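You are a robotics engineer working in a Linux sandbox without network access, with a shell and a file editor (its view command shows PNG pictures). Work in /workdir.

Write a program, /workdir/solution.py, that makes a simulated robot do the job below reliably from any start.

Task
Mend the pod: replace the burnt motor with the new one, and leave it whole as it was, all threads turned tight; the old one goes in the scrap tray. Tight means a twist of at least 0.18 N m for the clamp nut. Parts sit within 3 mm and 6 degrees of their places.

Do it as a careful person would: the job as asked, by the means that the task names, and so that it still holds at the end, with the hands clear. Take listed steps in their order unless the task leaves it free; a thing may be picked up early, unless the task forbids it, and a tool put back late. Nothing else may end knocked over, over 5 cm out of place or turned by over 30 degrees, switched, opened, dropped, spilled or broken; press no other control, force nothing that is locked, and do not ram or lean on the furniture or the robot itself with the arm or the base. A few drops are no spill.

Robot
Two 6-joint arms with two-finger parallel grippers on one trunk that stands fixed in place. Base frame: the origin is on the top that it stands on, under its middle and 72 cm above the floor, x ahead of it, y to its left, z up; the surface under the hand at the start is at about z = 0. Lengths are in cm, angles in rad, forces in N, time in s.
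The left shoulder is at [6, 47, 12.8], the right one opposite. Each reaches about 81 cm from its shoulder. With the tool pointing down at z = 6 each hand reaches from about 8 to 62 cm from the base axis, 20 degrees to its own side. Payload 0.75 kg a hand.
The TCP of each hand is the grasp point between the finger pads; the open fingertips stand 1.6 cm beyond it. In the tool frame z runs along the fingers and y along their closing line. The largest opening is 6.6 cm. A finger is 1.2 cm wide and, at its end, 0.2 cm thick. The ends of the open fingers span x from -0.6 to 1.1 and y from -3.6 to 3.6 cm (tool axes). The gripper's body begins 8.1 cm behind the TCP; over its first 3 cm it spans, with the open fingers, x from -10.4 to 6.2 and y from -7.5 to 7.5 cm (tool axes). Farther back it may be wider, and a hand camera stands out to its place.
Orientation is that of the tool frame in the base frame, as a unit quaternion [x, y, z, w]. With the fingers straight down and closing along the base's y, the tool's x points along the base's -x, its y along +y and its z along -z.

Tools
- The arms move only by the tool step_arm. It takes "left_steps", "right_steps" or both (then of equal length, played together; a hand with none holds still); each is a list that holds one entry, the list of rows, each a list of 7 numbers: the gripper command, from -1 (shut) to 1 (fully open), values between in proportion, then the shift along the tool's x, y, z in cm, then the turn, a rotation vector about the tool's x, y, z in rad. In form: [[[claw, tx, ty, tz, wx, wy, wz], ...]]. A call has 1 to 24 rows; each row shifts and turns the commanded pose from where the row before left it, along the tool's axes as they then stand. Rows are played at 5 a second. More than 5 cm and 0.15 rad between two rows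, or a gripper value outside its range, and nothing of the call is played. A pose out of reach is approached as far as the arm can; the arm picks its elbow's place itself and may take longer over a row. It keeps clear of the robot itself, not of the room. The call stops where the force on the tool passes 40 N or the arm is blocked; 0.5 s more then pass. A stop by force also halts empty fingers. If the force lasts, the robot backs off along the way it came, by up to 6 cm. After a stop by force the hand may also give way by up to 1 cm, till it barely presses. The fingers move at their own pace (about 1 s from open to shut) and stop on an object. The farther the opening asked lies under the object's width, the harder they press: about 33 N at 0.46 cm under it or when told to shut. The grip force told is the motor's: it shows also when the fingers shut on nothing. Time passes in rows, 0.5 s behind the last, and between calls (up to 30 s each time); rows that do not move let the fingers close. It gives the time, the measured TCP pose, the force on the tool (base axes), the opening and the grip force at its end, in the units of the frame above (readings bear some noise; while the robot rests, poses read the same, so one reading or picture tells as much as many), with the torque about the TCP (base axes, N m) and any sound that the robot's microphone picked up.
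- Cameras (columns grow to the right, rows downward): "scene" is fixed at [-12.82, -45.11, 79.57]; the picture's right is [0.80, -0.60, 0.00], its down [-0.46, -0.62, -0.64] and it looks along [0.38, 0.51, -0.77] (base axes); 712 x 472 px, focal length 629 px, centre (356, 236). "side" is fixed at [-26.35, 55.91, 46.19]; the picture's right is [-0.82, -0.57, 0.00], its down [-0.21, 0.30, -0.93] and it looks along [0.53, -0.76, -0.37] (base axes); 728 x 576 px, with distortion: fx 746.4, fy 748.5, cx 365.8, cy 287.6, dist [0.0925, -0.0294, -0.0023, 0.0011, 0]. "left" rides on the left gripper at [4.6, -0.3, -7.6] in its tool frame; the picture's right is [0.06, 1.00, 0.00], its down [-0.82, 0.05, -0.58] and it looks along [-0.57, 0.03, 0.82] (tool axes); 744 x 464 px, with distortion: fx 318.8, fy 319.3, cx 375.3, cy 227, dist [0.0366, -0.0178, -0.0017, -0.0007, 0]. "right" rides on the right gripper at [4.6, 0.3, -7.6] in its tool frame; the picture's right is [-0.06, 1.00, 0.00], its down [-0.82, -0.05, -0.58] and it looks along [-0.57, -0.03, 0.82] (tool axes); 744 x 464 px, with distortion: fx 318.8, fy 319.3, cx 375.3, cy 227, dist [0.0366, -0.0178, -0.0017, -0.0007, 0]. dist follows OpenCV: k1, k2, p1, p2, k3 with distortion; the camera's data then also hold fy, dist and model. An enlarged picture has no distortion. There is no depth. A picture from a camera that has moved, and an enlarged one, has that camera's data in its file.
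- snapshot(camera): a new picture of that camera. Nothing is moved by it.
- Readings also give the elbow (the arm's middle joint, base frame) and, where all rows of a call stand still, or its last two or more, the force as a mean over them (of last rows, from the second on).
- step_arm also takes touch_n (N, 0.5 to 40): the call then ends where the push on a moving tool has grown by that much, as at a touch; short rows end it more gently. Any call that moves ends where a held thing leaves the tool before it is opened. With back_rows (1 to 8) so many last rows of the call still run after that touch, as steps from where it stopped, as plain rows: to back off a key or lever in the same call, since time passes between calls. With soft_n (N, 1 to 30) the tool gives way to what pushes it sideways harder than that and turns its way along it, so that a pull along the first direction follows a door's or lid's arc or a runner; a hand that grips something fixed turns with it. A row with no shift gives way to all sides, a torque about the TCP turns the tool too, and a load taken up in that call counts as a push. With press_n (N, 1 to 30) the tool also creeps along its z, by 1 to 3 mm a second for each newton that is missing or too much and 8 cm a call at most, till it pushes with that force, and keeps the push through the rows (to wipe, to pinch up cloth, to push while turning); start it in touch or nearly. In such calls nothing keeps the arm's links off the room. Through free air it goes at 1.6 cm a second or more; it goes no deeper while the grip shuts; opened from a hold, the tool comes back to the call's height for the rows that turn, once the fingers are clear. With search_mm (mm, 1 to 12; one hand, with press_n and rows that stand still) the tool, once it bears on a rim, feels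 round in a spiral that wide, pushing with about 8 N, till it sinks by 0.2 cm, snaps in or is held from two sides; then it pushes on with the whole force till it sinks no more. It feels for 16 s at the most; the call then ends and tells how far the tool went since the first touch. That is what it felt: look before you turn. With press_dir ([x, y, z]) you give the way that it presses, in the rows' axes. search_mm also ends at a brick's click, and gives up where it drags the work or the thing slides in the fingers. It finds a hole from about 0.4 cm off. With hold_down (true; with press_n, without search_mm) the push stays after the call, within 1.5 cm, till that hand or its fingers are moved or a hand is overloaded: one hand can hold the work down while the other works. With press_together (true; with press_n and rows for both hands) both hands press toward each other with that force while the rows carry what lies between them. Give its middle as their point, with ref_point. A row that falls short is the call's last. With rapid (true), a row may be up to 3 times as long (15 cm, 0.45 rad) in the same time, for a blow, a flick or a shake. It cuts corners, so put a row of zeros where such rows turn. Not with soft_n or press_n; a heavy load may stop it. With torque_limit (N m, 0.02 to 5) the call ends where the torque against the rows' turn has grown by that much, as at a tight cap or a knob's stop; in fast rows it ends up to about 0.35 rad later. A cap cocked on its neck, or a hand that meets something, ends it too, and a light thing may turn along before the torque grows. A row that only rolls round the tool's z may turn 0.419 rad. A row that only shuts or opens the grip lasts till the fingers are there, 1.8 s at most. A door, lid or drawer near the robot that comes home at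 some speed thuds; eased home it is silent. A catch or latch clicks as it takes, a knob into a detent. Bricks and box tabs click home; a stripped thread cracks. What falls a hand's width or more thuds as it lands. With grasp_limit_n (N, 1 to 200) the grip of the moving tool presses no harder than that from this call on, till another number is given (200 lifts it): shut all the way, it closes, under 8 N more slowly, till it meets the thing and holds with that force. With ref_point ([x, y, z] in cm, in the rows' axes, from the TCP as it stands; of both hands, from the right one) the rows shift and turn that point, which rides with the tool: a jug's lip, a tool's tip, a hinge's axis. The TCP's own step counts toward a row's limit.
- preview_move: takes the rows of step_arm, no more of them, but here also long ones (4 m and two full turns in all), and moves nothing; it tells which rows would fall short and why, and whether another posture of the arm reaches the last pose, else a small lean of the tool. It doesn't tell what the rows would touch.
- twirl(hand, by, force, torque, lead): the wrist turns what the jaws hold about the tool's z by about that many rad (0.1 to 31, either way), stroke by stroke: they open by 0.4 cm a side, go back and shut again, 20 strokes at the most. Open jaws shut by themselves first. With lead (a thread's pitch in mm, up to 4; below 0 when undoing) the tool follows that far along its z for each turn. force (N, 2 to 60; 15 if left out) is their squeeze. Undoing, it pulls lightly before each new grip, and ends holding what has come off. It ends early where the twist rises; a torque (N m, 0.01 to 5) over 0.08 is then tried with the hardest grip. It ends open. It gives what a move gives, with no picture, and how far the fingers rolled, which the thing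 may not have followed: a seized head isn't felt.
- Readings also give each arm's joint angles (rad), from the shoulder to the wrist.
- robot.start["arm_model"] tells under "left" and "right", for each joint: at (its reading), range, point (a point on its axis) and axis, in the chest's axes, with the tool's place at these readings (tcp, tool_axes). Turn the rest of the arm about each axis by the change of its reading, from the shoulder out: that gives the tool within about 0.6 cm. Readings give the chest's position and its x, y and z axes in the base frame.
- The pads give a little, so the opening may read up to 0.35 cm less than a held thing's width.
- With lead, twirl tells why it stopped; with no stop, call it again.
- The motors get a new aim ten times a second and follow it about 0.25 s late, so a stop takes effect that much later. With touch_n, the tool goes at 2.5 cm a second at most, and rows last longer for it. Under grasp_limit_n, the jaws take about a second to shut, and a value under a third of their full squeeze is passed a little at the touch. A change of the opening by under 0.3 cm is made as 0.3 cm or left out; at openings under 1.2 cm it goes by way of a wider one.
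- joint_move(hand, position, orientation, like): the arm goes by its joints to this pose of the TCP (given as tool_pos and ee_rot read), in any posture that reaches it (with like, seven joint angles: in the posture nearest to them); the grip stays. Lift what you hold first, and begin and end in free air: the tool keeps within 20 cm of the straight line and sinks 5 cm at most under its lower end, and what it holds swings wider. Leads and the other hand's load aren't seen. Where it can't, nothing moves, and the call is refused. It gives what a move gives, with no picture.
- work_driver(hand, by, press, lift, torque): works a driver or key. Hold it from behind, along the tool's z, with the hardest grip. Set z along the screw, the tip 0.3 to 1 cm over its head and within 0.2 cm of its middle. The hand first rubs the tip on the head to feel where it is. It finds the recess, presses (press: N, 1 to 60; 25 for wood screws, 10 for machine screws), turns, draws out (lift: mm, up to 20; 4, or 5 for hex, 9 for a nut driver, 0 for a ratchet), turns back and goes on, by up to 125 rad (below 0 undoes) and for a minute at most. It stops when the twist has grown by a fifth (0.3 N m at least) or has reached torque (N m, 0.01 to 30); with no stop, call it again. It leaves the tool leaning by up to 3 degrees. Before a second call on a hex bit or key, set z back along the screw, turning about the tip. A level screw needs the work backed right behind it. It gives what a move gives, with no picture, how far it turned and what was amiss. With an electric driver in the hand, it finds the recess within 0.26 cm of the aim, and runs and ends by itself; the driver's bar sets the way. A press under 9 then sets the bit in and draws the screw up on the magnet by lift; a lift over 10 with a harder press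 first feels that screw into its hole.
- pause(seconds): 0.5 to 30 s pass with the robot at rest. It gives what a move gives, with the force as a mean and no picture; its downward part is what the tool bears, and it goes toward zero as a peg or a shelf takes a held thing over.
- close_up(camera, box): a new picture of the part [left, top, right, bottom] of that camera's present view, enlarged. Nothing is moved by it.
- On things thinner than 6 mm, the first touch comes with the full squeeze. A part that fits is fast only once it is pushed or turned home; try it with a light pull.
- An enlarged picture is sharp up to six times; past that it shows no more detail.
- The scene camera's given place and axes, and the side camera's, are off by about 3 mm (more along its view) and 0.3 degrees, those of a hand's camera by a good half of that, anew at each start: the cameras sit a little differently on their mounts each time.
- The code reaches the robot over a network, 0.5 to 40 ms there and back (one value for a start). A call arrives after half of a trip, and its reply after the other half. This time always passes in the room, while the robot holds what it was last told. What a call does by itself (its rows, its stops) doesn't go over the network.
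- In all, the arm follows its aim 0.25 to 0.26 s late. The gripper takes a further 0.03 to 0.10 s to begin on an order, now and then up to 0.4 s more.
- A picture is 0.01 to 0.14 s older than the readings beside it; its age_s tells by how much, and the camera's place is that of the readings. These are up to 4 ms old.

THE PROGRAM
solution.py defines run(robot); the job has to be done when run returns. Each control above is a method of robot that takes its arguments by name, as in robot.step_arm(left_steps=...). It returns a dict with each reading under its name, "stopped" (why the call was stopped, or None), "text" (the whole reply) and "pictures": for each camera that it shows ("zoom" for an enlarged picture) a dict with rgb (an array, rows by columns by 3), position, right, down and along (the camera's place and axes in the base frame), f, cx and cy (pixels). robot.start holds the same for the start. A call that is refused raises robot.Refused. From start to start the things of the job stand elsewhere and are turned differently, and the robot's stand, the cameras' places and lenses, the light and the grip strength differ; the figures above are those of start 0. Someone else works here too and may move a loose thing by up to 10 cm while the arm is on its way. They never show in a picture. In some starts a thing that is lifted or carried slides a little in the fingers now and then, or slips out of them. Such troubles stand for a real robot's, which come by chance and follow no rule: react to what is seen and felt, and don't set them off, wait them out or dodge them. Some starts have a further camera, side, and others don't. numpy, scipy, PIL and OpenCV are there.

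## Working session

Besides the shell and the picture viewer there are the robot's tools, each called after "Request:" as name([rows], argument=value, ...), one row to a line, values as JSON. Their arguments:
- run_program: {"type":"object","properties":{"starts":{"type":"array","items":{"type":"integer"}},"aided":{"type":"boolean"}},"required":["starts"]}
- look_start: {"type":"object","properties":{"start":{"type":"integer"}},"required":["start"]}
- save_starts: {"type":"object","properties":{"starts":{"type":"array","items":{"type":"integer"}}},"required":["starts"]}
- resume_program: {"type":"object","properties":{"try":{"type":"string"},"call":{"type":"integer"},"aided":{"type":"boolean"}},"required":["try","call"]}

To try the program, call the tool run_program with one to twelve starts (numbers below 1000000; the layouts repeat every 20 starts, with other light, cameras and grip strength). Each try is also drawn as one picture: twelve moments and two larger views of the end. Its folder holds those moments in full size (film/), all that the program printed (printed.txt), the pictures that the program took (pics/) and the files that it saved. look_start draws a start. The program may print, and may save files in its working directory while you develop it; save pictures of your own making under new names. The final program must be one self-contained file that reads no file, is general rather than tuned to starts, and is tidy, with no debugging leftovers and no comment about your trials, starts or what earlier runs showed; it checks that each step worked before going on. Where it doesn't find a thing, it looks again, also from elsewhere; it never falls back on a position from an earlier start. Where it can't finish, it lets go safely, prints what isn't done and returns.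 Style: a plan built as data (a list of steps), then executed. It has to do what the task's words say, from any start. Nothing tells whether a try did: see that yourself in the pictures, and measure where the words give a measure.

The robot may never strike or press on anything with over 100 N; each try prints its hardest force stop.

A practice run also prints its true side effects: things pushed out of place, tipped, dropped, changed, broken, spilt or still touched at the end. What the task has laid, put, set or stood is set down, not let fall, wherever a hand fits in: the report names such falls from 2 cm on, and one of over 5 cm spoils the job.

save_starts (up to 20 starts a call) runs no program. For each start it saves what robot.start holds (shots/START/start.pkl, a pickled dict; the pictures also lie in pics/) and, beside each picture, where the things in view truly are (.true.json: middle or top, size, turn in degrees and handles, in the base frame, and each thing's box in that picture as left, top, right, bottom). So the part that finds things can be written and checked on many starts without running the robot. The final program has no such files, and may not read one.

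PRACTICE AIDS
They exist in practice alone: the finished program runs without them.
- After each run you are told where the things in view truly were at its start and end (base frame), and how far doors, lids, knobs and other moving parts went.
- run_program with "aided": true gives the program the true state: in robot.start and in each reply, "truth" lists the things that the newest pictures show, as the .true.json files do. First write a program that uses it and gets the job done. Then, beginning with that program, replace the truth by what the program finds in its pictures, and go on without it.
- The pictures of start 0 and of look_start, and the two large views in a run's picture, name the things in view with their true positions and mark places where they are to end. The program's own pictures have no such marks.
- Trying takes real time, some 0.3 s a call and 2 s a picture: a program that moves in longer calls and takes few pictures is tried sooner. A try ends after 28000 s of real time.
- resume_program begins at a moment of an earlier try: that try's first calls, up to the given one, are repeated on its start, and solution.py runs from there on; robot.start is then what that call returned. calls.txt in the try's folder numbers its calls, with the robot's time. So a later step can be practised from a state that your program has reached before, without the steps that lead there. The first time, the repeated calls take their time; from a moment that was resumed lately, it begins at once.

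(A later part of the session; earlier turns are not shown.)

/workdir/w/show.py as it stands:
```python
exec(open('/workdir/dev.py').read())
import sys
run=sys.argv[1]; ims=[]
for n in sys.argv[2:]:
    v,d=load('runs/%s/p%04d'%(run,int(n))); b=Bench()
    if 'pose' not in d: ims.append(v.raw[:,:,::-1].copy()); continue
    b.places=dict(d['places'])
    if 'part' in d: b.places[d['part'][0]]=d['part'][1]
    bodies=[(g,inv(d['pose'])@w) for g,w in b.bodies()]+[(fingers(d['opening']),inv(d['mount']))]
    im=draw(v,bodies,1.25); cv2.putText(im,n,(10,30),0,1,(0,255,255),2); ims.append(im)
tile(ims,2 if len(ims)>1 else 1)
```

Request:
resume_program(try="016_start0", call=156, aided=true)

```text
start 0: the program ran to its end; ended at 378 s after 129 calls; force stops 0; side effects: none; picture: runs/018_start0/film.png
truly, at the start (base frame, cm): new motor middle [19.9, -24.5, 3.1], turned 0.0 degrees; motor clamp middle [23.7, -6.0, 6.3], turned -90.0 degrees; clamp nut middle [26.5, -6.0, 6.9], turned -90.0 degrees; burnt motor middle [23.7, -6.6, 4.5], turned -90.0 degrees; scrap tray top [23.2, 13.5, 2.4], turned -90.0 degrees; scrap tray middle [23.2, 13.5, 3.2], turned -90.0 degrees; drive pod base middle [25.7, -5.9, 5.4], turned -90.0 degrees; teal work board middle [27.7, -6.0, 1.5], turned -90.0 degrees; pod leaflet middle [54.4, -6.0, 13.3], turned -90.0 degrees
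truly, at the end (base frame, cm): new motor middle [23.8, -6.5, 4.5], turned -90.0 degrees; motor clamp middle [23.6, -16.3, 2.7], turned -90.0 degrees; clamp nut middle [34.4, -9.9, 2.8], turned -93.0 degrees; burnt motor middle [23.3, 13.7, 3.5], turned -89.0 degrees; scrap tray top [23.2, 13.5, 2.4], turned -90.0 degrees; teal work board middle [27.7, -6.0, 1.5], turned -90.0 degrees; drive pod base middle [25.7, -5.8, 5.4], turned -90.0 degrees; pod leaflet middle [54.4, -6.0, 13.3], turned -90.0 degrees; scrap tray middle [23.2, 13.5, 3.2], turned -90.0 degrees
0.51 -0.13 -0.49] | true [ 0.1 -0.5  3.8] yaw 0.0 tilt 1
      glide off [-0.01 -0.03  1.92] behind -0.21 lag [-4.   11.37  6.    7.   -3.   -5.  ] [-0.9 -2.   0.1]
      glide off [0.02 0.02 1.77] behind -0.11 lag [-4.   14.3   9.44  7.28 -6.36 -5.47] [ 0.6 -0.7  1.1]
      glide off [0.02 0.04 1.59] behind -0.04 lag [-4.   14.23  9.88  7.56 -6.73 -5.94] [-0.2 -1.5  1.6]
      glide off [0.06 0.05 1.34] behind -0.04 lag [-4.   15.17  9.33  7.84 -8.09 -4.41] [ 1.  -1.6  1.4]
      glide off [0.08 0.05 1.26] behind 0.13 lag [ -4.    17.1   11.77   8.12 -11.46  -3.89] [-1.1 -4.6  8.8]
      glide off [0.08 0.06 1.26] behind 0.38 lag [ -4.    23.04  13.21   8.4  -15.82  -4.36] [-2.7 -4.9 15.9]
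   look p272 r 0.83/198 tcp [ 0.08 -1.71  4.02] yaw 89 err [-0.27 -0.59  0.04] [ 0.66  1.12 -0.66] w 2.69
   sight new motor 0.53/76 moved [-0.   -0.   -0.01] [-0.25  0.05 -0.06] in pod [ 0.1  -0.57  1.85] [ 0.2  -0.35 -0.31] | true [ 0.1 -0.5  3. ] yaw 0.0 tilt 2
   look p274 r 0.80/221 tcp [ 0.04 -1.67  4.04] yaw 89 err [-0.28 -0.59  0.04] [ 0.63  1.14 -0.67] w 3.58
   sight new motor 0.46/68 moved [-0.19 -0.17  0.15] [ 3.95 -0.95 -1.44] in pod [-0.09 -0.75  2.  ] [ 4.15 -1.3  -1.76] | true [ 0.  -0.5  2.5] yaw 0.0 tilt 0
== step 5 fit the clamp (call 274, 363 s, real 70 s)
  take clamp right
      glide off [-0.01  0.02 -1.26] behind -0.24 lag [ -4.   -17.39   3.     1.    -8.    -5.  ] [-1.5 -0.7 -3.2]
      glide off [ 0.02  0.06 -1.14] behind -0.11 lag [ -4.01 -21.08   4.22   0.73  -7.54  -4.55] [-0.7 -1.5 -3.4]
      glide off [ 0.04  0.08 -0.95] behind -0.05 lag [ -4.02 -23.77   3.45   0.47  -5.09  -4.1 ] [-0.4  0.1 -2.3]
      glide off [ 0.06  0.13 -0.69] behind -0.06 lag [ -4.03 -23.46   4.67   0.2   -7.63  -3.65] [ 0.2  1.  -2.1]
      glide off [ 0.04  0.08 -0.39] behind -0.11 lag [ -4.04 -20.15   2.9   -0.33  -0.8   -3.2 ] [ 0.4  1.  -3.4]
      glide off [ 0.06  0.08 -0.31] behind 0.06 lag [ -4.04 -23.84   1.12  -0.6    3.65  -2.75] [-0.5  0.  -2.3]
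      glide off [0.05 0.02 0.02] behind -0.02 lag [ -4.05 -20.52  -0.65  -0.5    4.43  -2.3 ] [ 0.1  1.6 -1.9]
   rise 3.82 [ 0.21 -0.03  0.  ] [-0.1 -1.4 -3.3]
   travel off [-0.34  0.34  0.  ]
   look p285 r 0.00/0 tcp [  9.95 -10.1    4.91] yaw 0 err [-0.28 -0.59  0.04] [ 0.63  1.14 -0.67] w 2.82
   sight clamp 0.00/0 moved [ 0.  0. -0.] [-0. -0. -0.] in pod [  9.87 -10.45  -0.04] [-0.   -0.    0.05] | true [ -0.1 -10.3   0.7] yaw 0.0 tilt 0
Not done: fit the clamp (the clamp isn't seen where it should be)
```

```bash
cd /workdir && grep -v "glide off" runs/018_start0/printed.txt | cut -c1-210 | head -50; python3 w/show.py 018_start0 $(grep "look p" runs/018_start0/printed.txt | sed 's/.*look p\([0-9]*\).*/\1/' | tail -7 | head -6)
```

```text
== step 3 lay the burnt motor in the scrap tray (call 156, 225 s, real 0 s)
  take burnt motor right
   rise 2.57 [-0.17 -0.12 -0.16] [-0.6 -0.2 -2.1]
   travel off [ 0.21 -0.1   0.16]
   look p160 r 0.94/189 tcp [ 0.4  -1.8   8.47] yaw 90 err [-0.06 -0.46  0.06] [ 0.65  1.43 -0.34] w 3.58
   look p171 r 0.90/207 tcp [-0.09 -1.83  6.18] yaw 90 err [-0.11 -0.55  0.1 ] [ 0.85  0.9  -0.74] w 3.58
   settled [ 0.05  0.03 -0.14]
   rise 3.96 [-0.05 -0.1  -0.04] [-1.   0.2 -3.3]
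   travel off [ 0.06 -0.1  -0.56]
   look p193 r 0.00/0 tcp [-0.49 18.26  3.09] yaw 90 err [-0.11 -0.55  0.1 ] [ 0.85  0.9  -0.74] w 2.69
   sight burnt motor 0.45/70 moved [-0.04 -0.06 -0.06] [-0.5  -0.39  0.49] in pod [-0.48 19.37  0.98] [-1.34 -0.53  0.37] | true [-0.4 19.4  2.1] yaw 1.0 tilt 1
   look p202 r 0.00/0 tcp [-0.5  18.56  2.48] yaw 90 err [-0.11 -0.55  0.1 ] [ 0.85  0.9  -0.74] w 3.58
   sight burnt motor 0.49/76 moved [-0.03 -0.03 -0.03] [ 0.21 -0.73  0.34] in pod [-0.5  19.72  0.37] [-0.13 -0.55  0.31] | true [-0.4 19.7  1.5] yaw 1.0 tilt 0
== step 4 fit the new motor (call 202, 282 s, real 29 s)
  take new motor right
   rise 4.04 [-0.02  0.17  0.2 ] [-0.4 -0.4 -2.1]
   travel off [-0.1   0.24  0.47]
   look p214 r 0.79/81 tcp [ -2.73 -18.29   6.38] yaw 180 err [-0.11 -0.55  0.1 ] [ 0.85  0.9  -0.74] w 3.58
   sight new motor 0.66/80 moved [ 0.39 -0.23  0.06] [ 0.24  0.29 -0.51] in pod [ -3.37 -18.7    0.06] [ 0.42  0.04 89.39] | true [ -3.8 -18.5   1.1] yaw 90.0 tilt 0
   look p218 r 0.59/17 tcp [ -2.2  -18.72   4.63] yaw 179 err [-0.11 -0.55  0.1 ] [ 0.85  0.9  -0.74] w 3.58
   sight new motor 0.67/85 moved [-0.04 -0.01 -0.03] [ 0.42  0.53 -0.02] in pod [ -3.41 -18.71   0.03] [ 0.74  0.1  89.36] | true [ -3.8 -18.5   1.1] yaw 90.0 tilt 0
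   settled [-0.05  0.05 -0.04]
   rise 1.19 [-0.15 -0.09 -0.11] [ 0.2 -0.5 -3.6]
   travel off [-0.1  -0.35 -0.14]
   look p236 r 0.89/169 tcp [-0.36 -2.02  7.23] yaw 91 err [-0.37 -0.55 -0.  ] [ 0.75  1.15 -0.57] w 2.69
   sight new motor 0.57/81 moved [ 0.    0.03 -0.03] [ 0.28 -0.07  0.29] in pod [-0.38 -0.94  5.06] [-0.51 -0.09  1.17] | true [-0.3 -0.8  6.2] yaw 2.0 tilt 2
   look p249 r 0.87/166 tcp [ 0.08 -1.67  6.38] yaw 90 err [-0.31 -0.53  0.04] [ 0.66  1.18 -0.5 ] w 2.69
   sight new motor 0.55/79 moved [ 0.01  0.01 -0.01] [ 0.03 -0.21 -0.21] in pod [ 0.08 -0.52  4.23] [ 0.93 -0.25 -0.28] | true [ 0.1 -0.5  5.3] yaw 0.0 tilt 1
   look p260 r 0.89/173 tcp [-0.09 -1.82  6.24] yaw 90 err [-0.31 -0.54  0.03] [ 0.72  1.21 -0.5 ] w 2.69
   sight new motor 0.59/84 moved [-0.04 -0.01  0.  ] [-0.1   0.89  0.53] in pod [-0.13 -0.68  4.1 ] [0.91 0.83 0.32] | true [ 0.  -0.6  5.2] yaw 0.0 tilt 2
   look p264 r 0.89/179 tcp [ 0.02 -1.74  4.89] yaw 89 err [-0.3  -0.56  0.03] [ 0.71  1.03 -0.6 ] w 2.69
   sight new motor 0.56/80 moved [-0.01  0.01 -0.01] [ 0.03  0.22 -0.14] in pod [ 0.04 -0.6   2.74] [ 0.51 -0.13 -0.49] | true [ 0.1 -0.5  3.8] yaw 0.0 tilt 1
   look p272 r 0.83/198 tcp [ 0.08 -1.71  4.02] yaw 89 err [-0.27 -0.59  0.04] [ 0.66  1.12 -0.66] w 2.69
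   sight new motor 0.53/76 moved [-0.   -0.   -0.01] [-0.25  0.05 -0.06] in pod [ 0.1  -0.57  1.85] [ 0.2  -0.35 -0.31] | true [ 0.1 -0.5  3. ] yaw 0.0 tilt 2
   look p274 r 0.80/221 tcp [ 0.04 -1.67  4.04] yaw 89 err [-0.28 -0.59  0.04] [ 0.63  1.14 -0.67] w 3.58
   sight new motor 0.46/68 moved [-0.19 -0.17  0.15] [ 3.95 -0.95 -1.44] in pod [-0.09 -0.75  2.  ] [ 4.15 -1.3  -1.76] | true [ 0.  -0.5  2.5] yaw 0.0 tilt 0
== step 5 fit the clamp (call 274, 363 s, real 70 s)
  take clamp right
   rise 3.82 [ 0.21 -0.03  0.  ] [-0.1 -1.4 -3.3]
   travel off [-0.34  0.34  0.  ]
   look p285 r 0.00/0 tcp [  9.95 -10.1    4.91] yaw 0 err [-0.28 -0.59  0.04] [ 0.63  1.14 -0.67] w 2.82
   sight clamp 0.00/0 moved [ 0.  0. -0.] [-0. -0. -0.] in pod [  9.87 -10.45  -0.04] [-0.   -0.    0.05] | true [ -0.1 -10.3   0.7] yaw 0.0 tilt 0
Not done: fit the clamp (the clamp isn't seen where it should be)
```

View /workdir/w/t.png

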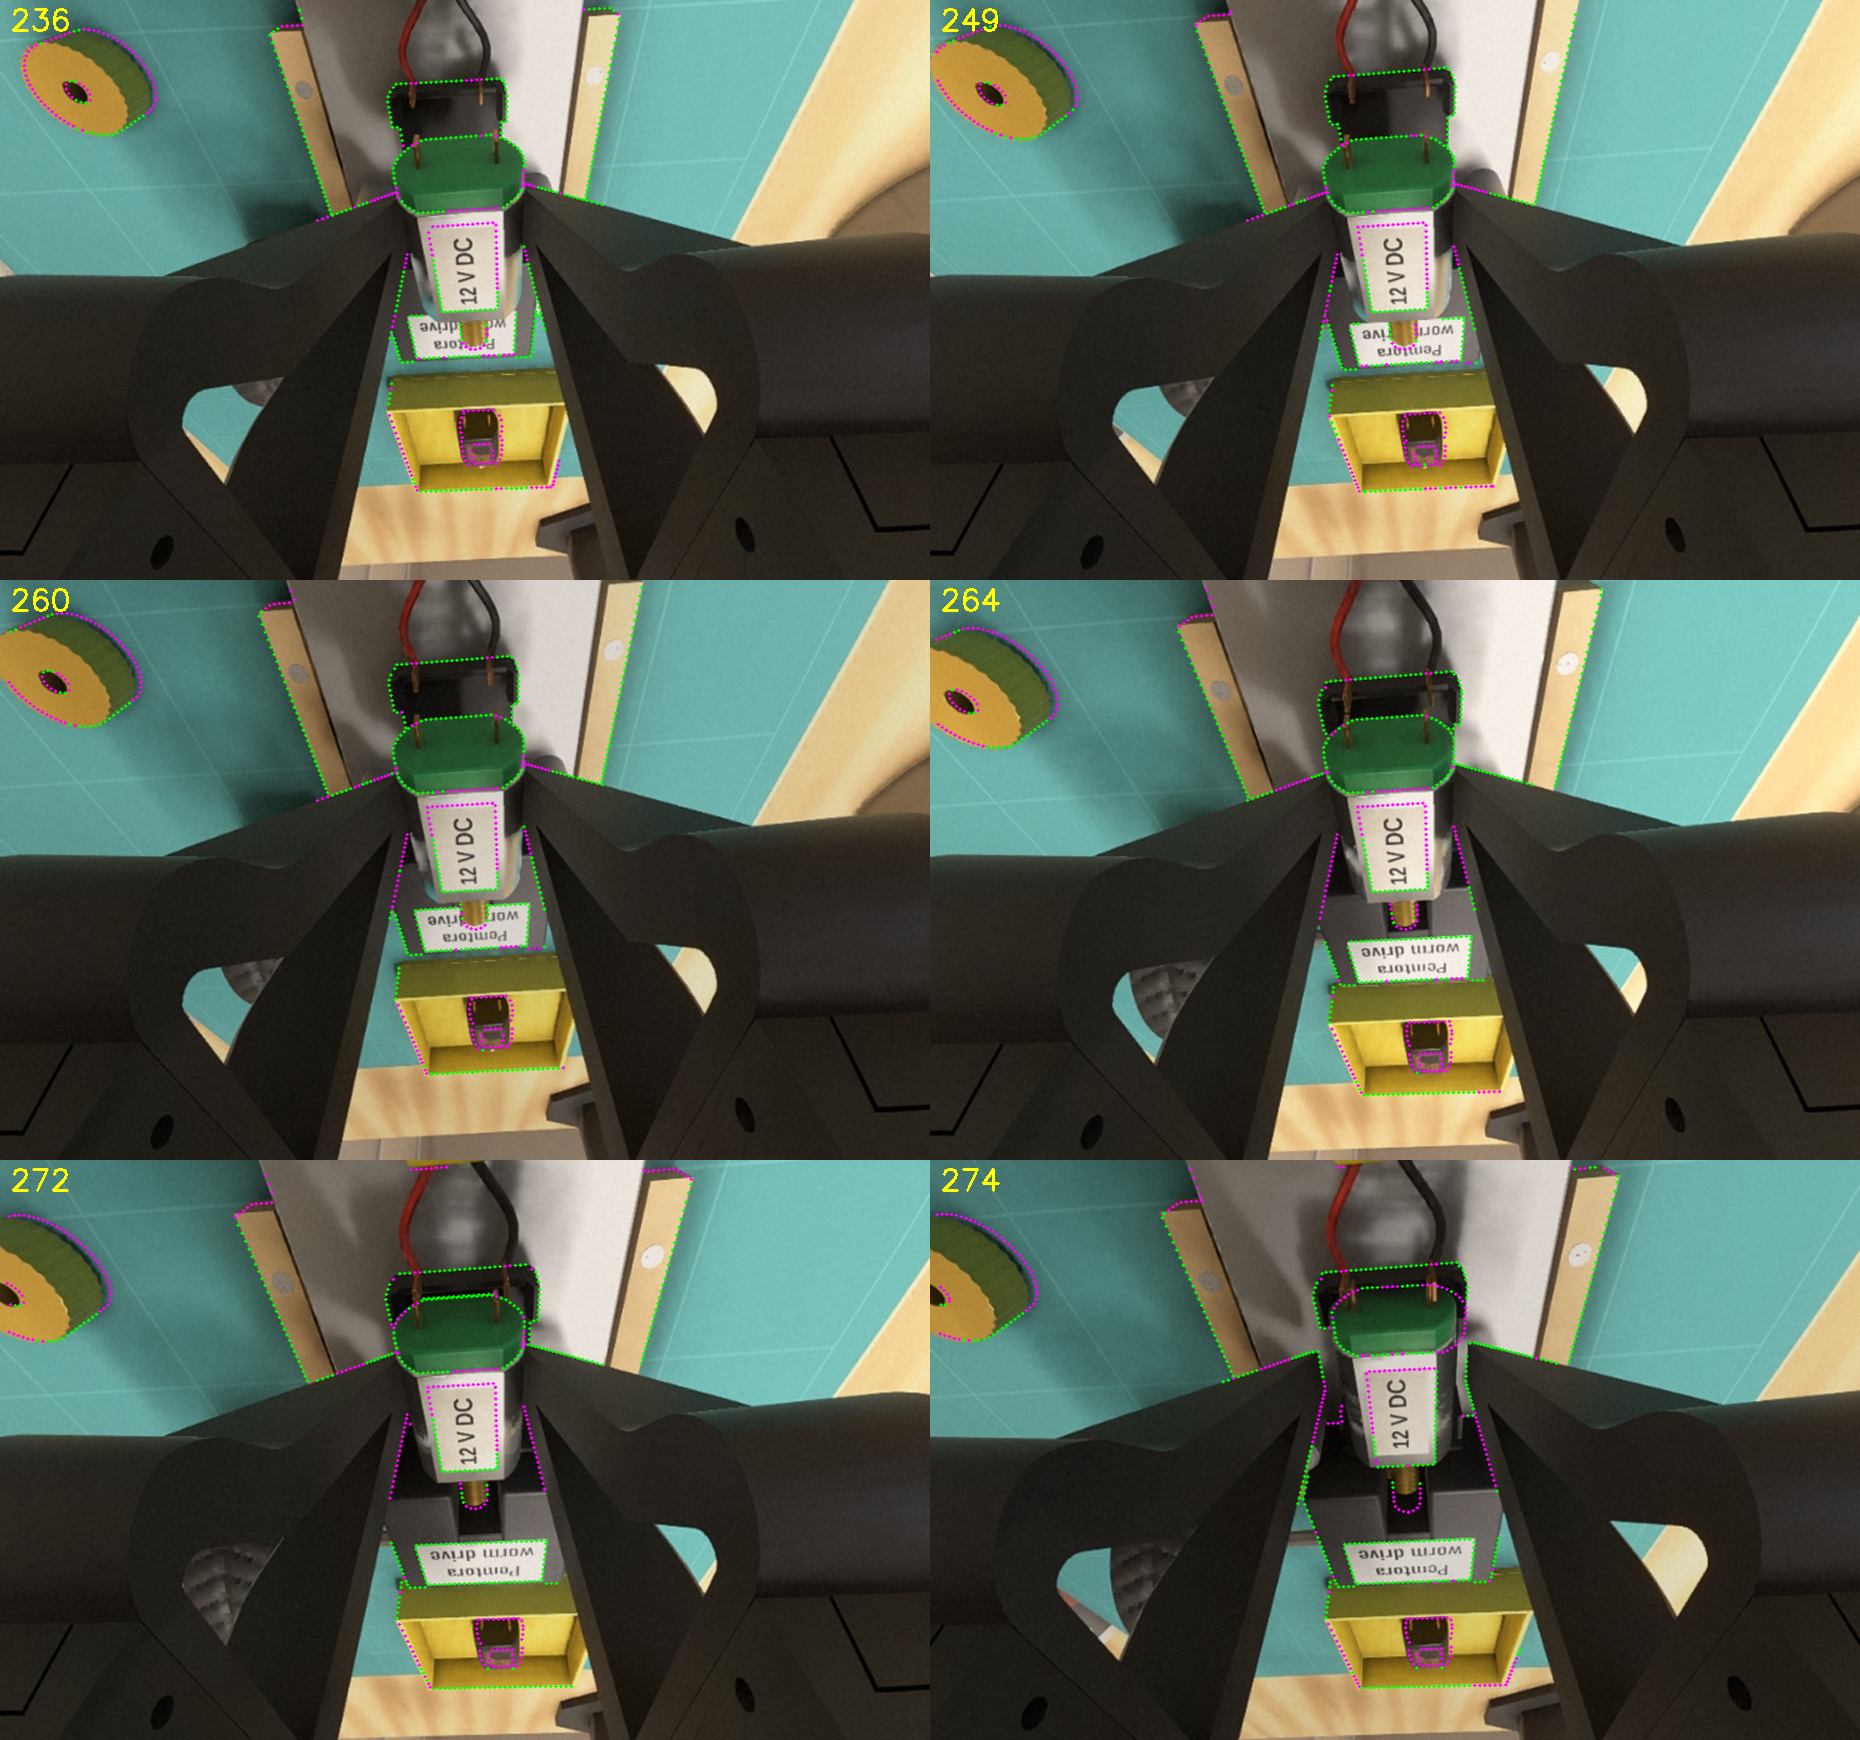

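```bash
cd /workdir && ls && cat mk.sh && wc -l src/* && cat src/a_geom.py src/b_shapes.py
```

```text
__pycache__
dev.py
explore_base.py
mk.sh
pics
runs
shots
solution.py
src
src_old
start0
w
#!/bin/bash
# mk.sh [run step [extra.py]] : development build;  mk.sh final : the clean one
cd /workdir
if [ "$1" = final ]; then cat src/[a-f]_*.py | grep -v '#dbg' > solution.py; exit; fi
cat src/[a-f]_*.py w/dbg.py > solution.py
if [ -n "$1" ] && [ "$1" != - ]; then echo "RESUME = ('$1', $2)" >> solution.py; grep "== step $2 " runs/$1/printed.txt; fi
if [ -n "$3" ]; then cat "$3" >> solution.py; fi
python3 -m py_compile solution.py
   64 src/a_geom.py
  130 src/b_shapes.py
  223 src/c_vision.py
  253 src/d_arm.py
   69 src/e_bench.py
  338 src/f_job.py
 1077 total
import cv2
import numpy as np
from scipy.spatial import ConvexHull
from scipy.spatial.transform import Rotation

# ---------------------------------------------------------------- geometry

DOWN = np.diag([-1.0, 1.0, -1.0, 1.0])


def pose(at=(0, 0, 0), turn=(0, 0, 0)):
    """A 4 x 4 pose from a position and a rotation vector."""
    matrix = np.eye(4)
    matrix[:3, :3] = Rotation.from_rotvec(turn).as_matrix()
    matrix[:3, 3] = at
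    return matrix


def flat(x, y, z, yaw=0.0):
    return pose((x, y, z), (0, 0, yaw))


def raised(matrix, height):
    return flat(0, 0, height) @ matrix


def inv(matrix):
    return np.linalg.inv(matrix)


def place(matrix, points):
    return np.asarray(points, float) @ matrix[:3, :3].T + matrix[:3, 3]


def turn_of(matrix):
    return Rotation.from_matrix(matrix[:3, :3]).as_rotvec()


def gap(a, b):
    """Shift and rotation vector from pose a to pose b, in a's axes."""
    step = inv(a) @ b
    return np.r_[step[:3, 3], turn_of(step)]


def yaw_of(matrix):
    return np.arctan2(matrix[1, 0], matrix[0, 0])


def tilt_of(matrix):
    return np.arccos(np.clip(matrix[2, 2], -1, 1))


def levelled(matrix):
    """The nearest pose whose z points straight up."""
    return flat(*matrix[:3, 3], np.arctan2(matrix[1, 0] - matrix[0, 1], matrix[0, 0] + matrix[1, 1]))


def wrap(angle):
    return (angle + np.pi) % (2 * np.pi) - np.pi


def norm(vector):
    return np.linalg.norm(vector, axis=-1)


# ---------------------------------------------------------------- shapes of the things

COLOURS = {
    "mat": (75, 160, 155), "wood": (205, 165, 115), "plate": (170, 165, 165), "dark": (55, 52, 52),
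    "paper": (215, 205, 200), "red": (190, 42, 32), "brass": (150, 108, 35), "yellow": (190, 160, 35),
    "green": (40, 140, 70), "bore": (65, 45, 15), "burnt": (70, 52, 45), "scorch": (115, 72, 45), "steel": (130, 130, 128), "finger": (32, 30, 28),
}


class Solid:
    """A convex piece of a thing. Only a traced piece's outline is looked for in pictures."""

    def __init__(self, colour, points, traced=True):
        hull = ConvexHull(points)
        self.colour, self.traced = colour, traced
        self.points = np.asarray(points, float)[hull.vertices]
        self.faces = np.unique(hull.equations.round(6), axis=0)


class Cluster:
    """Placed solids, gathered for quick tests of distance."""

    def __init__(self, bodies):
        pieces = [(place(where, solid.points), solid.faces @ inv(where)) for solids, where in bodies for solid in solids]
        self.points, self.faces = (np.concatenate(column) for column in zip(*pieces))
        self.first_points, self.first_faces = (np.cumsum([0, *map(len, column[:-1])]) for column in zip(*pieces))

    def outside(self, other, where):
        heights = place(where, other.points) @ self.faces[:, :3].T + self.faces[:, 3]
        return np.maximum.reduceat(np.minimum.reduceat(heights, other.first_points, 0), self.first_faces, 1)

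    def clearance(self, other, where):
        """The least room between this and another cluster at a pose; it errs on the short side."""
        return np.maximum(self.outside(other, where), other.outside(self, inv(where)).T).min()


def block(xs, ys, zs, corner=0.0, edge=0.0):
    """Corner points of a box with rounded upright corners and rounded level edges."""
    arc = np.linspace(0, np.pi / 2, 4 if corner else 1)
    points = []
    for lean in np.linspace(0, np.pi / 2, 3 if edge else 1):
        radius, drop = corner - edge * (1 - np.cos(lean)), edge * (1 - np.sin(lean))
        for x, to_x in zip(xs, (-1, 1)):
            for y, to_y in zip(ys, (-1, 1)):
                for z in (zs[0] + drop, zs[1] - drop):
                    points += [(x + to_x * (radius * np.cos(a) - corner), y + to_y * (radius * np.sin(a) - corner), z)
                               for a in arc]
    return np.array(points)


def turned(x, y, profile, sides=20):
    """Points of an upright round piece; profile lists (radius, height)."""
    around = np.linspace(0, 2 * np.pi, sides, endpoint=False)
    return np.array([(x + r * np.cos(a), y + r * np.sin(a), z) for r, z in profile for a in around])


def lying(points):
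    """Lays an upright piece down along y."""
    return points[:, [0, 2, 1]]


def can(profile):
    """Points of a motor's body along y: round, with a flat above and below; profile lists (y, inset)."""
    arc = np.linspace(-1, 1, 7) * np.arcsin(1.1 / 1.4)
    return np.array([(side * (1.4 - inset) * np.cos(a), y, 1.1 + (1.4 - inset) * np.sin(a))
                     for side in (-1, 1) for a in arc for y, inset in profile])


def mirrored(colour, points, traced=True, axis=0):
    return [Solid(colour, points * np.where(np.arange(3) == axis, side, 1), traced) for side in (-1, 1)]


def motor(cap, body, label):
    return [Solid(cap, can([(-2.8, 0.13), (-2.7, 0.02), (-2.25, 0.02)])),
            Solid(body, can([(-2.25, 0), (1.2, 0)]), body != "steel"),
            Solid(label, block((-0.7, 0.7), (-1.91, 0.71), (2.2, 2.21))),
            Solid(body, lying(turned(0, 1.1, [(0.45, 1.2), (0.45, 1.5)], 8)), False),
            Solid("brass", lying(turned(0, 1.1, [(0.4, 1.5), (0.4, 3.3)], 12)))]


def fingers(opening):
    """The two fingers in the tool's frame."""
    tip = np.array([(x, y, 1.57) for x in (-0.105, 0.89) for y in (-0.01, 0.16)]
                   + [(x, y, -2.0) for x in (-1.37, 1.55) for y in (0.33, 1.9)])
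    shank = np.array([(x, y, -1.7) for x in (-1.4, 1.7) for y in (0.25, 2.0)]
                     + [(x, y, -6.5) for x in (-3.2, 3.0) for y in (0.3, 3.0)])
    apart = (0, opening / 2, 0)
    return mirrored("finger", tip + apart, True, 1) + mirrored("finger", shank + apart, False, 1)


PALM = [Solid("finger", block((-10.4, 6.2), (-7.5, 7.5), (-14, -8.1))),
        Solid("finger", block((2.5, 7), (-2.3, 2.3), (-9, -6.5)))]
TRUNK = [Solid("dark", turned(0, 0, [(8, 0), (8, 60)], 12))]
MAT = [Solid("mat", block((-100, 100), (-100, 100), (-5, 0)), False)]
MAT_HEIGHT = 2.0

# The pod's frame stands on the mat under the middle of the clamp; y runs along the motor to the gearbox.
POD = [*mirrored("wood", block((3.84, 4.84), (-5.03, 5.03), (0, 1))),
       *mirrored("wood", block((-2.73, 2.73), (7.04, 8.04), (0, 1)), axis=1),
       Solid("plate", block((-3.79, 3.79), (-6.99, 6.99), (0, 1.2), 0.4, 0.1)),
       *mirrored("dark", block((0.746, 2.74), (1.03, 6.19), (1.1, 4.2), 0.1, 0.1)),
       Solid("dark", block((-0.746, 0.746), (3.1, 6.19), (1.1, 4.19)), False),
       Solid("paper", block((-2.0, 2.0), (3.3, 5.9), (4.2, 4.21))),
       Solid("yellow", block((-0.8, 0.8), (-6.71, -5.81), (1.1, 2.1), 0.1, 0.1)),
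       Solid("dark", block((-1.6, 1.6), (-3.655, 1.1), (1.1, 1.4))),
       Solid("dark", block((-1.45, 1.45), (-3.655, -3.45), (1.1, 2.05))),
       *mirrored("dark", block((1.45, 1.69), (-3.585, -2.8), (1.1, 2.16))),
       *mirrored("dark", block((1.45, 1.69), (-0.19, 0.92), (1.1, 2.16))),
       *mirrored("steel", turned(2.8, 0, [(0.65, 1.1), (0.65, 3.5)], 10), False),
       Solid("steel", turned(-2.8, 0, [(0.27, 3.5), (0.27, 4.5), (0.15, 4.75)], 8), False),
       Solid("steel", turned(2.8, 0, [(0.3, 3.5), (0.3, 4.85), (0.17, 5.0)], 8), False),
       Solid("dark", turned(3.45, 4.0, [(3.25, 5.4), (3.25, 7.8)], 12)[:, ::-1], False),
       Solid("steel", turned(3.45, 4.0, [(0.3, 2.7), (0.3, 5.4)], 6)[:, ::-1], False)]

# Each part's frame lies in the middle of its underside.
NUT = [Solid("brass", turned(0, 0, [(1.27, 0), (1.27, 1.5)], 32)),
       Solid("bore", turned(0, 0, [(0.303, 1.5), (0.303, 1.505)], 16)),
       Solid("bore", turned(0, 0, [(0.303, -0.005), (0.303, 0)], 16))]
CLAMP = [Solid("red", block((-3.7, 3.7), (-1, 1), (0, 0.6), 0.4, 0.08)),
         Solid("red", block((-1.29, 1.29), (-1, 1), (0.4, 1.4), 0.12, 0.12)),
         *mirrored("dark", turned(2.8, 0, [(0.34, 0.6), (0.34, 0.61)], 12))]
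TRAY = [Solid("yellow", block((-5.3, 5.3), (-6.3, 6.3), (0, 0.4)), False),
        *mirrored("yellow", block((4.9, 5.3), (-6.3, 6.3), (0, 2.4))),
        *mirrored("yellow", block((-5.3, 5.3), (5.9, 6.3), (0, 2.4)), axis=1)]

SHAPES = {"pod": POD, "tray": TRAY, "nut": NUT, "clamp": CLAMP,
          "burnt motor": motor("dark", "burnt", "scorch"), "new motor": motor("green", "steel", "paper")}
SEATS = {"nut": flat(2.8, 0, 4.2), "clamp": flat(0, 0, 3.6),
         "burnt motor": flat(0, -0.6, 1.4), "new motor": flat(0, -0.6, 1.4)}
```

```bash
cd /workdir && cat src/c_vision.py
```

```text
# ---------------------------------------------------------------- pictures and fitting


def tones(rgb):
    """Brightness and two hues as logarithms, so that differences don't depend on the light."""
    logs = np.log(np.asarray(rgb, np.float32) + 12)
    red, green, blue = logs[..., 0], logs[..., 1], logs[..., 2]
    return np.stack([0.2 * (red + green + blue), red - green, blue - green], -1)


NAMES = list(COLOURS)
TONES = tones([COLOURS[name] for name in NAMES])
# A shadow gap or a reflection, not a clean edge, lies between these colours.
BLURRED = np.array([[{a, b} in ({"plate", "wood"}, {"brass", "red"}) for a in NAMES] for b in NAMES])
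NUDGE = 1e-4
NUDGES = [pose(step[:3], step[3:]) for step in np.eye(6) * NUDGE]


class View:
    """One picture, with its lens and the camera's pose as the robot tells it."""

    def __init__(self, picture):
        self.rgb = cv2.GaussianBlur(picture["rgb"].astype(np.float32), (0, 0), 0.7)
        self.tones = tones(self.rgb)
        self.size = np.array(self.rgb.shape[1::-1])
        self.focal = np.array([picture["f"], picture.get("fy", picture["f"])], float)
        self.centre = np.array([picture["cx"], picture["cy"]], float) - 0.5
        self.dist = np.array(picture.get("dist", np.zeros(5)), float)
        axes = np.column_stack([picture[key] for key in ("right", "down", "along")])
        self.pose = pose(picture["position"], Rotation.from_matrix(axes).as_rotvec())
        self.foreground = []

    def pixels(self, points):
        """Where points, given in the camera's frame, lie in the picture."""
        plane = points[..., :2] / np.maximum(points[..., 2:], 0.1)
        x, y = plane[..., 0], plane[..., 1]
        k1, k2, p1, p2, k3 = self.dist
        r2 = np.minimum(x * x + y * y, 2.5)
        skew = np.stack([2 * p1 * x * y + p2 * (r2 + 2 * x * x), p1 * (r2 + 2 * y * y) + 2 * p2 * x * y], -1)
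        return (plane * (1 + r2 * (k1 + r2 * (k2 + r2 * k3)))[..., None] + skew) * self.focal + self.centre

    def rays(self, pixels):
        """The lines of sight through pixels, in the camera's frame."""
        rays = np.concatenate([(pixels - self.centre) / self.focal, np.ones_like(pixels[..., :1])], -1)
        for _ in range(4):
            rays[..., :2] += (pixels - self.pixels(rays)) / self.focal
        return rays

    def holds(self, pixels, margin=2):
        return np.all((pixels >= margin) & (pixels < self.size - 1 - margin), -1)

    def on_level(self, pixels, height):
        """Where the lines of sight through pixels meet a level plane, in the base frame."""
        ways = self.rays(np.asarray(pixels, float)) @ self.pose[:3, :3].T
        return self.pose[:3, 3] + ways * (height - self.pose[2, 3]) / np.minimum(ways[..., 2:], -0.05)

    def mat(self):
        """Which pixels show the teal mat."""
        teal = (self.tones[..., 1] < -0.3) & (np.abs(self.tones[..., 2]) < 0.3)
        return cv2.morphologyEx(teal.astype(np.uint8), cv2.MORPH_OPEN, np.ones((5, 5), np.uint8)) > 0

    def patches(self, colour, size):
        """The middles of the patches most like a colour, the best first. The mat shows the camera's cast."""
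        mat = self.mat()
        cast = np.median(self.tones[mat], axis=0) - TONES[NAMES.index("mat")] if mat.sum() > 500 else np.zeros(3)
        off = (self.tones - cast * (1, 0.5, 1) - TONES[NAMES.index(colour)]) / (0.45, 0.3, 0.3)
        likeness = cv2.GaussianBlur(np.exp(-0.5 * norm(off) ** 2), (0, 0), size / 2)
        rows, columns = np.nonzero((likeness >= cv2.dilate(likeness, np.ones((2 * size + 1,) * 2))) & (likeness > 0.03))
        return np.c_[columns, rows][np.argsort(-likeness[rows, columns])]


def sample(image, pixels):
    pixels = pixels.astype(np.float32)
    return cv2.remap(image, pixels[..., 0], pixels[..., 1], cv2.INTER_LINEAR, borderMode=cv2.BORDER_REPLICATE)


def first_hit(bodies, rays):
    """For each ray, the number of the nearest solid that it meets (-1 for none) and how deep that lies."""
    depth, which, number = np.full(len(rays), 1e9), np.full(len(rays), -1), 0
    for solids, where in bodies:
        back = inv(where)
        ways = rays @ back[:3, :3].T
        for solid in solids:
            outside = solid.faces[:, :3] @ back[:3, 3] + solid.faces[:, 3]
            slope = ways @ solid.faces[:, :3].T
            reach = -outside / np.where(np.abs(slope) < 1e-9, 1e-9, slope)
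            enter = np.where(slope < 0, reach, 0).max(1)
            leave = np.where(slope >= 0, reach, 1e9).min(1)
            nearer = (enter < leave) & (enter < depth)
            depth[nearer], which[nearer] = enter[nearer], number
            number += 1
    return which, depth


class Outline:
    """Points on the visible outline of a thing, each with the change of tone to be expected across it."""

    def __init__(self, view, solids, where, others, spacing=4.0):
        points, normals, owners = [np.zeros((0, 3))], [np.zeros((0, 2))], [np.zeros(0, int)]
        for number, solid in enumerate(solids):
            corners = place(where, solid.points)
            if not solid.traced or corners[:, 2].min() < 1.0:
                continue
            plane = corners[:, :2] / corners[:, 2:] * view.focal
            ring = cv2.convexHull(plane.astype(np.float32), returnPoints=False)[:, 0]
            ring = np.r_[ring, ring[0]]
            sides = np.diff(plane[ring], axis=0)
            length = np.r_[0, np.cumsum(norm(sides))]
            along = np.arange(spacing / 2, length[-1], spacing)
            side = sides[np.searchsorted(length, along) - 1]
            points.append(np.column_stack([np.interp(along, length, axis) for axis in solid.points[ring].T]))
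            normals.append(side[:, ::-1] * (1, -1) / norm(side)[:, None])
            owners.append(np.full(len(along), number))
        points, normals, owners = np.concatenate(points), np.concatenate(normals), np.concatenate(owners)
        keep = view.holds(view.pixels(place(where, points)), 5)
        points, normals, owners = points[keep], normals[keep], owners[keep]

        seen = place(where, points)
        across = np.c_[normals * 2.5 / view.focal, np.zeros(len(points))]
        bodies = [(solids, where)] + list(others)
        colours = np.array([NAMES.index(solid.colour) for group, _ in bodies for solid in group]
                           + [NAMES.index("steel")])
        inner, _ = first_hit(bodies, seen / seen[:, 2:] - across)
        outer, depth = first_hit(bodies, seen / seen[:, 2:] + across)
        change = TONES[colours[inner]] - TONES[colours[outer]]
        keep = (inner == owners) & (depth > seen[:, 2] - 0.25) & (norm(change) > 0.25)
        keep &= ~BLURRED[colours[inner], colours[outer]]
        self.points, self.normals, self.owners = points[keep], normals[keep], owners[keep]
        size = norm(change[keep])[:, None]
        self.change = change[keep] / size / np.minimum(size, 0.9)

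    def contrast(self, view, pixels, width):
        """How much of the expected change is found across each pixel (points by candidates)."""
        across = self.normals[:, None] * width
        found = sample(view.tones, pixels - across) - sample(view.tones, pixels + across)
        share = np.einsum("nkc,nc->nk", found, self.change)
        strange = (norm(found) * norm(self.change)[:, None]) ** 2 - share ** 2
        return share - 0.35 * np.sqrt(np.maximum(strange, 0))

    def edges(self, view, pixels, reach):
        """How far outward of each pixel the matching edge lies, and its contrast."""
        steps = np.arange(-reach, reach + 0.1, 0.5)
        line = pixels[:, None] + self.normals[:, None] * steps[:, None]
        contrast = self.contrast(view, line, 2.0)
        across = self.normals[:, None] * 0.7
        slope = norm(sample(view.rgb, line - across) - sample(view.rgb, line + across))
        peak = np.zeros_like(slope, bool)
        peak[:, 1:-1] = (slope[:, 1:-1] >= slope[:, :-2]) & (slope[:, 1:-1] > slope[:, 2:])
        merit = np.minimum(contrast, 0.8) * np.exp(-0.5 * (steps / reach) ** 2) * peak
        rows, best = np.arange(len(pixels)), np.clip(merit.argmax(1), 1, len(steps) - 2)
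        before, at, after = (slope[rows, best + k] for k in (-1, 0, 1))
        fine = np.clip(0.25 * (after - before) / np.maximum(2 * at - before - after, 1e-6), -0.25, 0.25)
        return steps[best] + fine, contrast[rows, best] * peak[rows, best]


class Fit:
    """A thing's pose, with the share and the number of its outline's points that were found in the picture."""

    def __init__(self, where, share=0.0, count=0):
        self.where, self.share, self.count = where, share, count
        self.merit = count * share ** 2


def refine(view, solids, start, prior, slack, others):
    """Moves a thing's pose from start until its outline lies on the picture's edges.

    Poses are in the camera's frame. prior is the expected one, slack how far off it may be in the base's axes.
    """
    axes = np.kron(np.eye(2), (view.pose @ prior)[:3, :3])
    firmness = axes.T @ np.diag(1 / np.square(slack)) @ axes
    where, spacing = start, np.clip(view.focal[0] / start[2, 3] / 5, 2.0, 4.0)
    for reach in (9, 6, 4, 3, 3):
        outline = Outline(view, solids, where, others, spacing)
        if len(outline.points) < 12:
            return Fit(where)
        pixels = view.pixels(place(where, outline.points))
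        offset, contrast = outline.edges(view, pixels, reach)
        target = pixels + outline.normals * offset[:, None]

        def misses(trial):
            return np.sum((view.pixels(place(trial, outline.points)) - target) * outline.normals, 1)

        for scale in (reach / 2, reach / 3, reach / 4, reach / 5):
            miss = misses(where)
            slopes = np.column_stack([(misses(where @ nudge) - miss) / NUDGE for nudge in NUDGES])
            weight = 0.5 * np.clip(2 * contrast - 0.3, 0, 1) / (1 + (miss / scale) ** 2) ** 2
            step = np.linalg.solve(slopes.T @ (slopes * weight[:, None]) + firmness,
                                   firmness @ gap(where, prior) - slopes.T @ (weight * miss))
            where = where @ pose(step[:3], step[3:])
    found = (np.abs(misses(where)) < 1.2) & (contrast > 0.25)
    return Fit(where, found.mean(), int(found.sum()))


def search(view, solids, guesses, others, reach):
    """Slides the outline of each guessed pose over the picture; gives (slid pose, guess), the best first."""
    steps = np.arange(-reach, reach + 0.1, 3.0)
    shifts = np.stack(np.meshgrid(steps, steps), -1).reshape(-1, 2)
    found = []
    for guess in guesses:
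        outline = Outline(view, solids, guess, others, np.clip(view.focal[0] / guess[2, 3] / 3, 3.0, 7.0))
        if len(outline.points) < 8:
            continue
        points = place(guess, outline.points)
        pixels = view.pixels(points)[:, None] + shifts
        score = (np.clip(outline.contrast(view, pixels, 3.0), -0.3, 0.8) * view.holds(pixels)).sum(0) / (len(points) + 15)
        middle = np.median(points, axis=0)
        for _ in range(2):
            best = shifts[score.argmax()]
            seen = view.rays(view.pixels(middle) + best)
            found.append((score.max(), pose(seen * middle[2] - middle) @ guess, guess))
            score = np.where(norm(shifts - best) < 10, -1, score)
    return [entry[1:] for entry in sorted(found, key=lambda entry: -entry[0])]


def match(view, solids, guesses, slack, others, reach=15, tried=2):
    """The best fit of a thing near the guessed poses; all poses are in the base frame."""
    back = inv(view.pose)
    others = [(group, back @ where) for group, where in others] + view.foreground
    starts = search(view, solids, [back @ guess for guess in guesses], others, reach)[:tried]
    best = max((refine(view, solids, start, guess, slack, others) for start, guess in starts),
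               key=lambda fit: fit.merit, default=Fit(np.eye(4)))
    return Fit(view.pose @ best.where, best.share, best.count)
```

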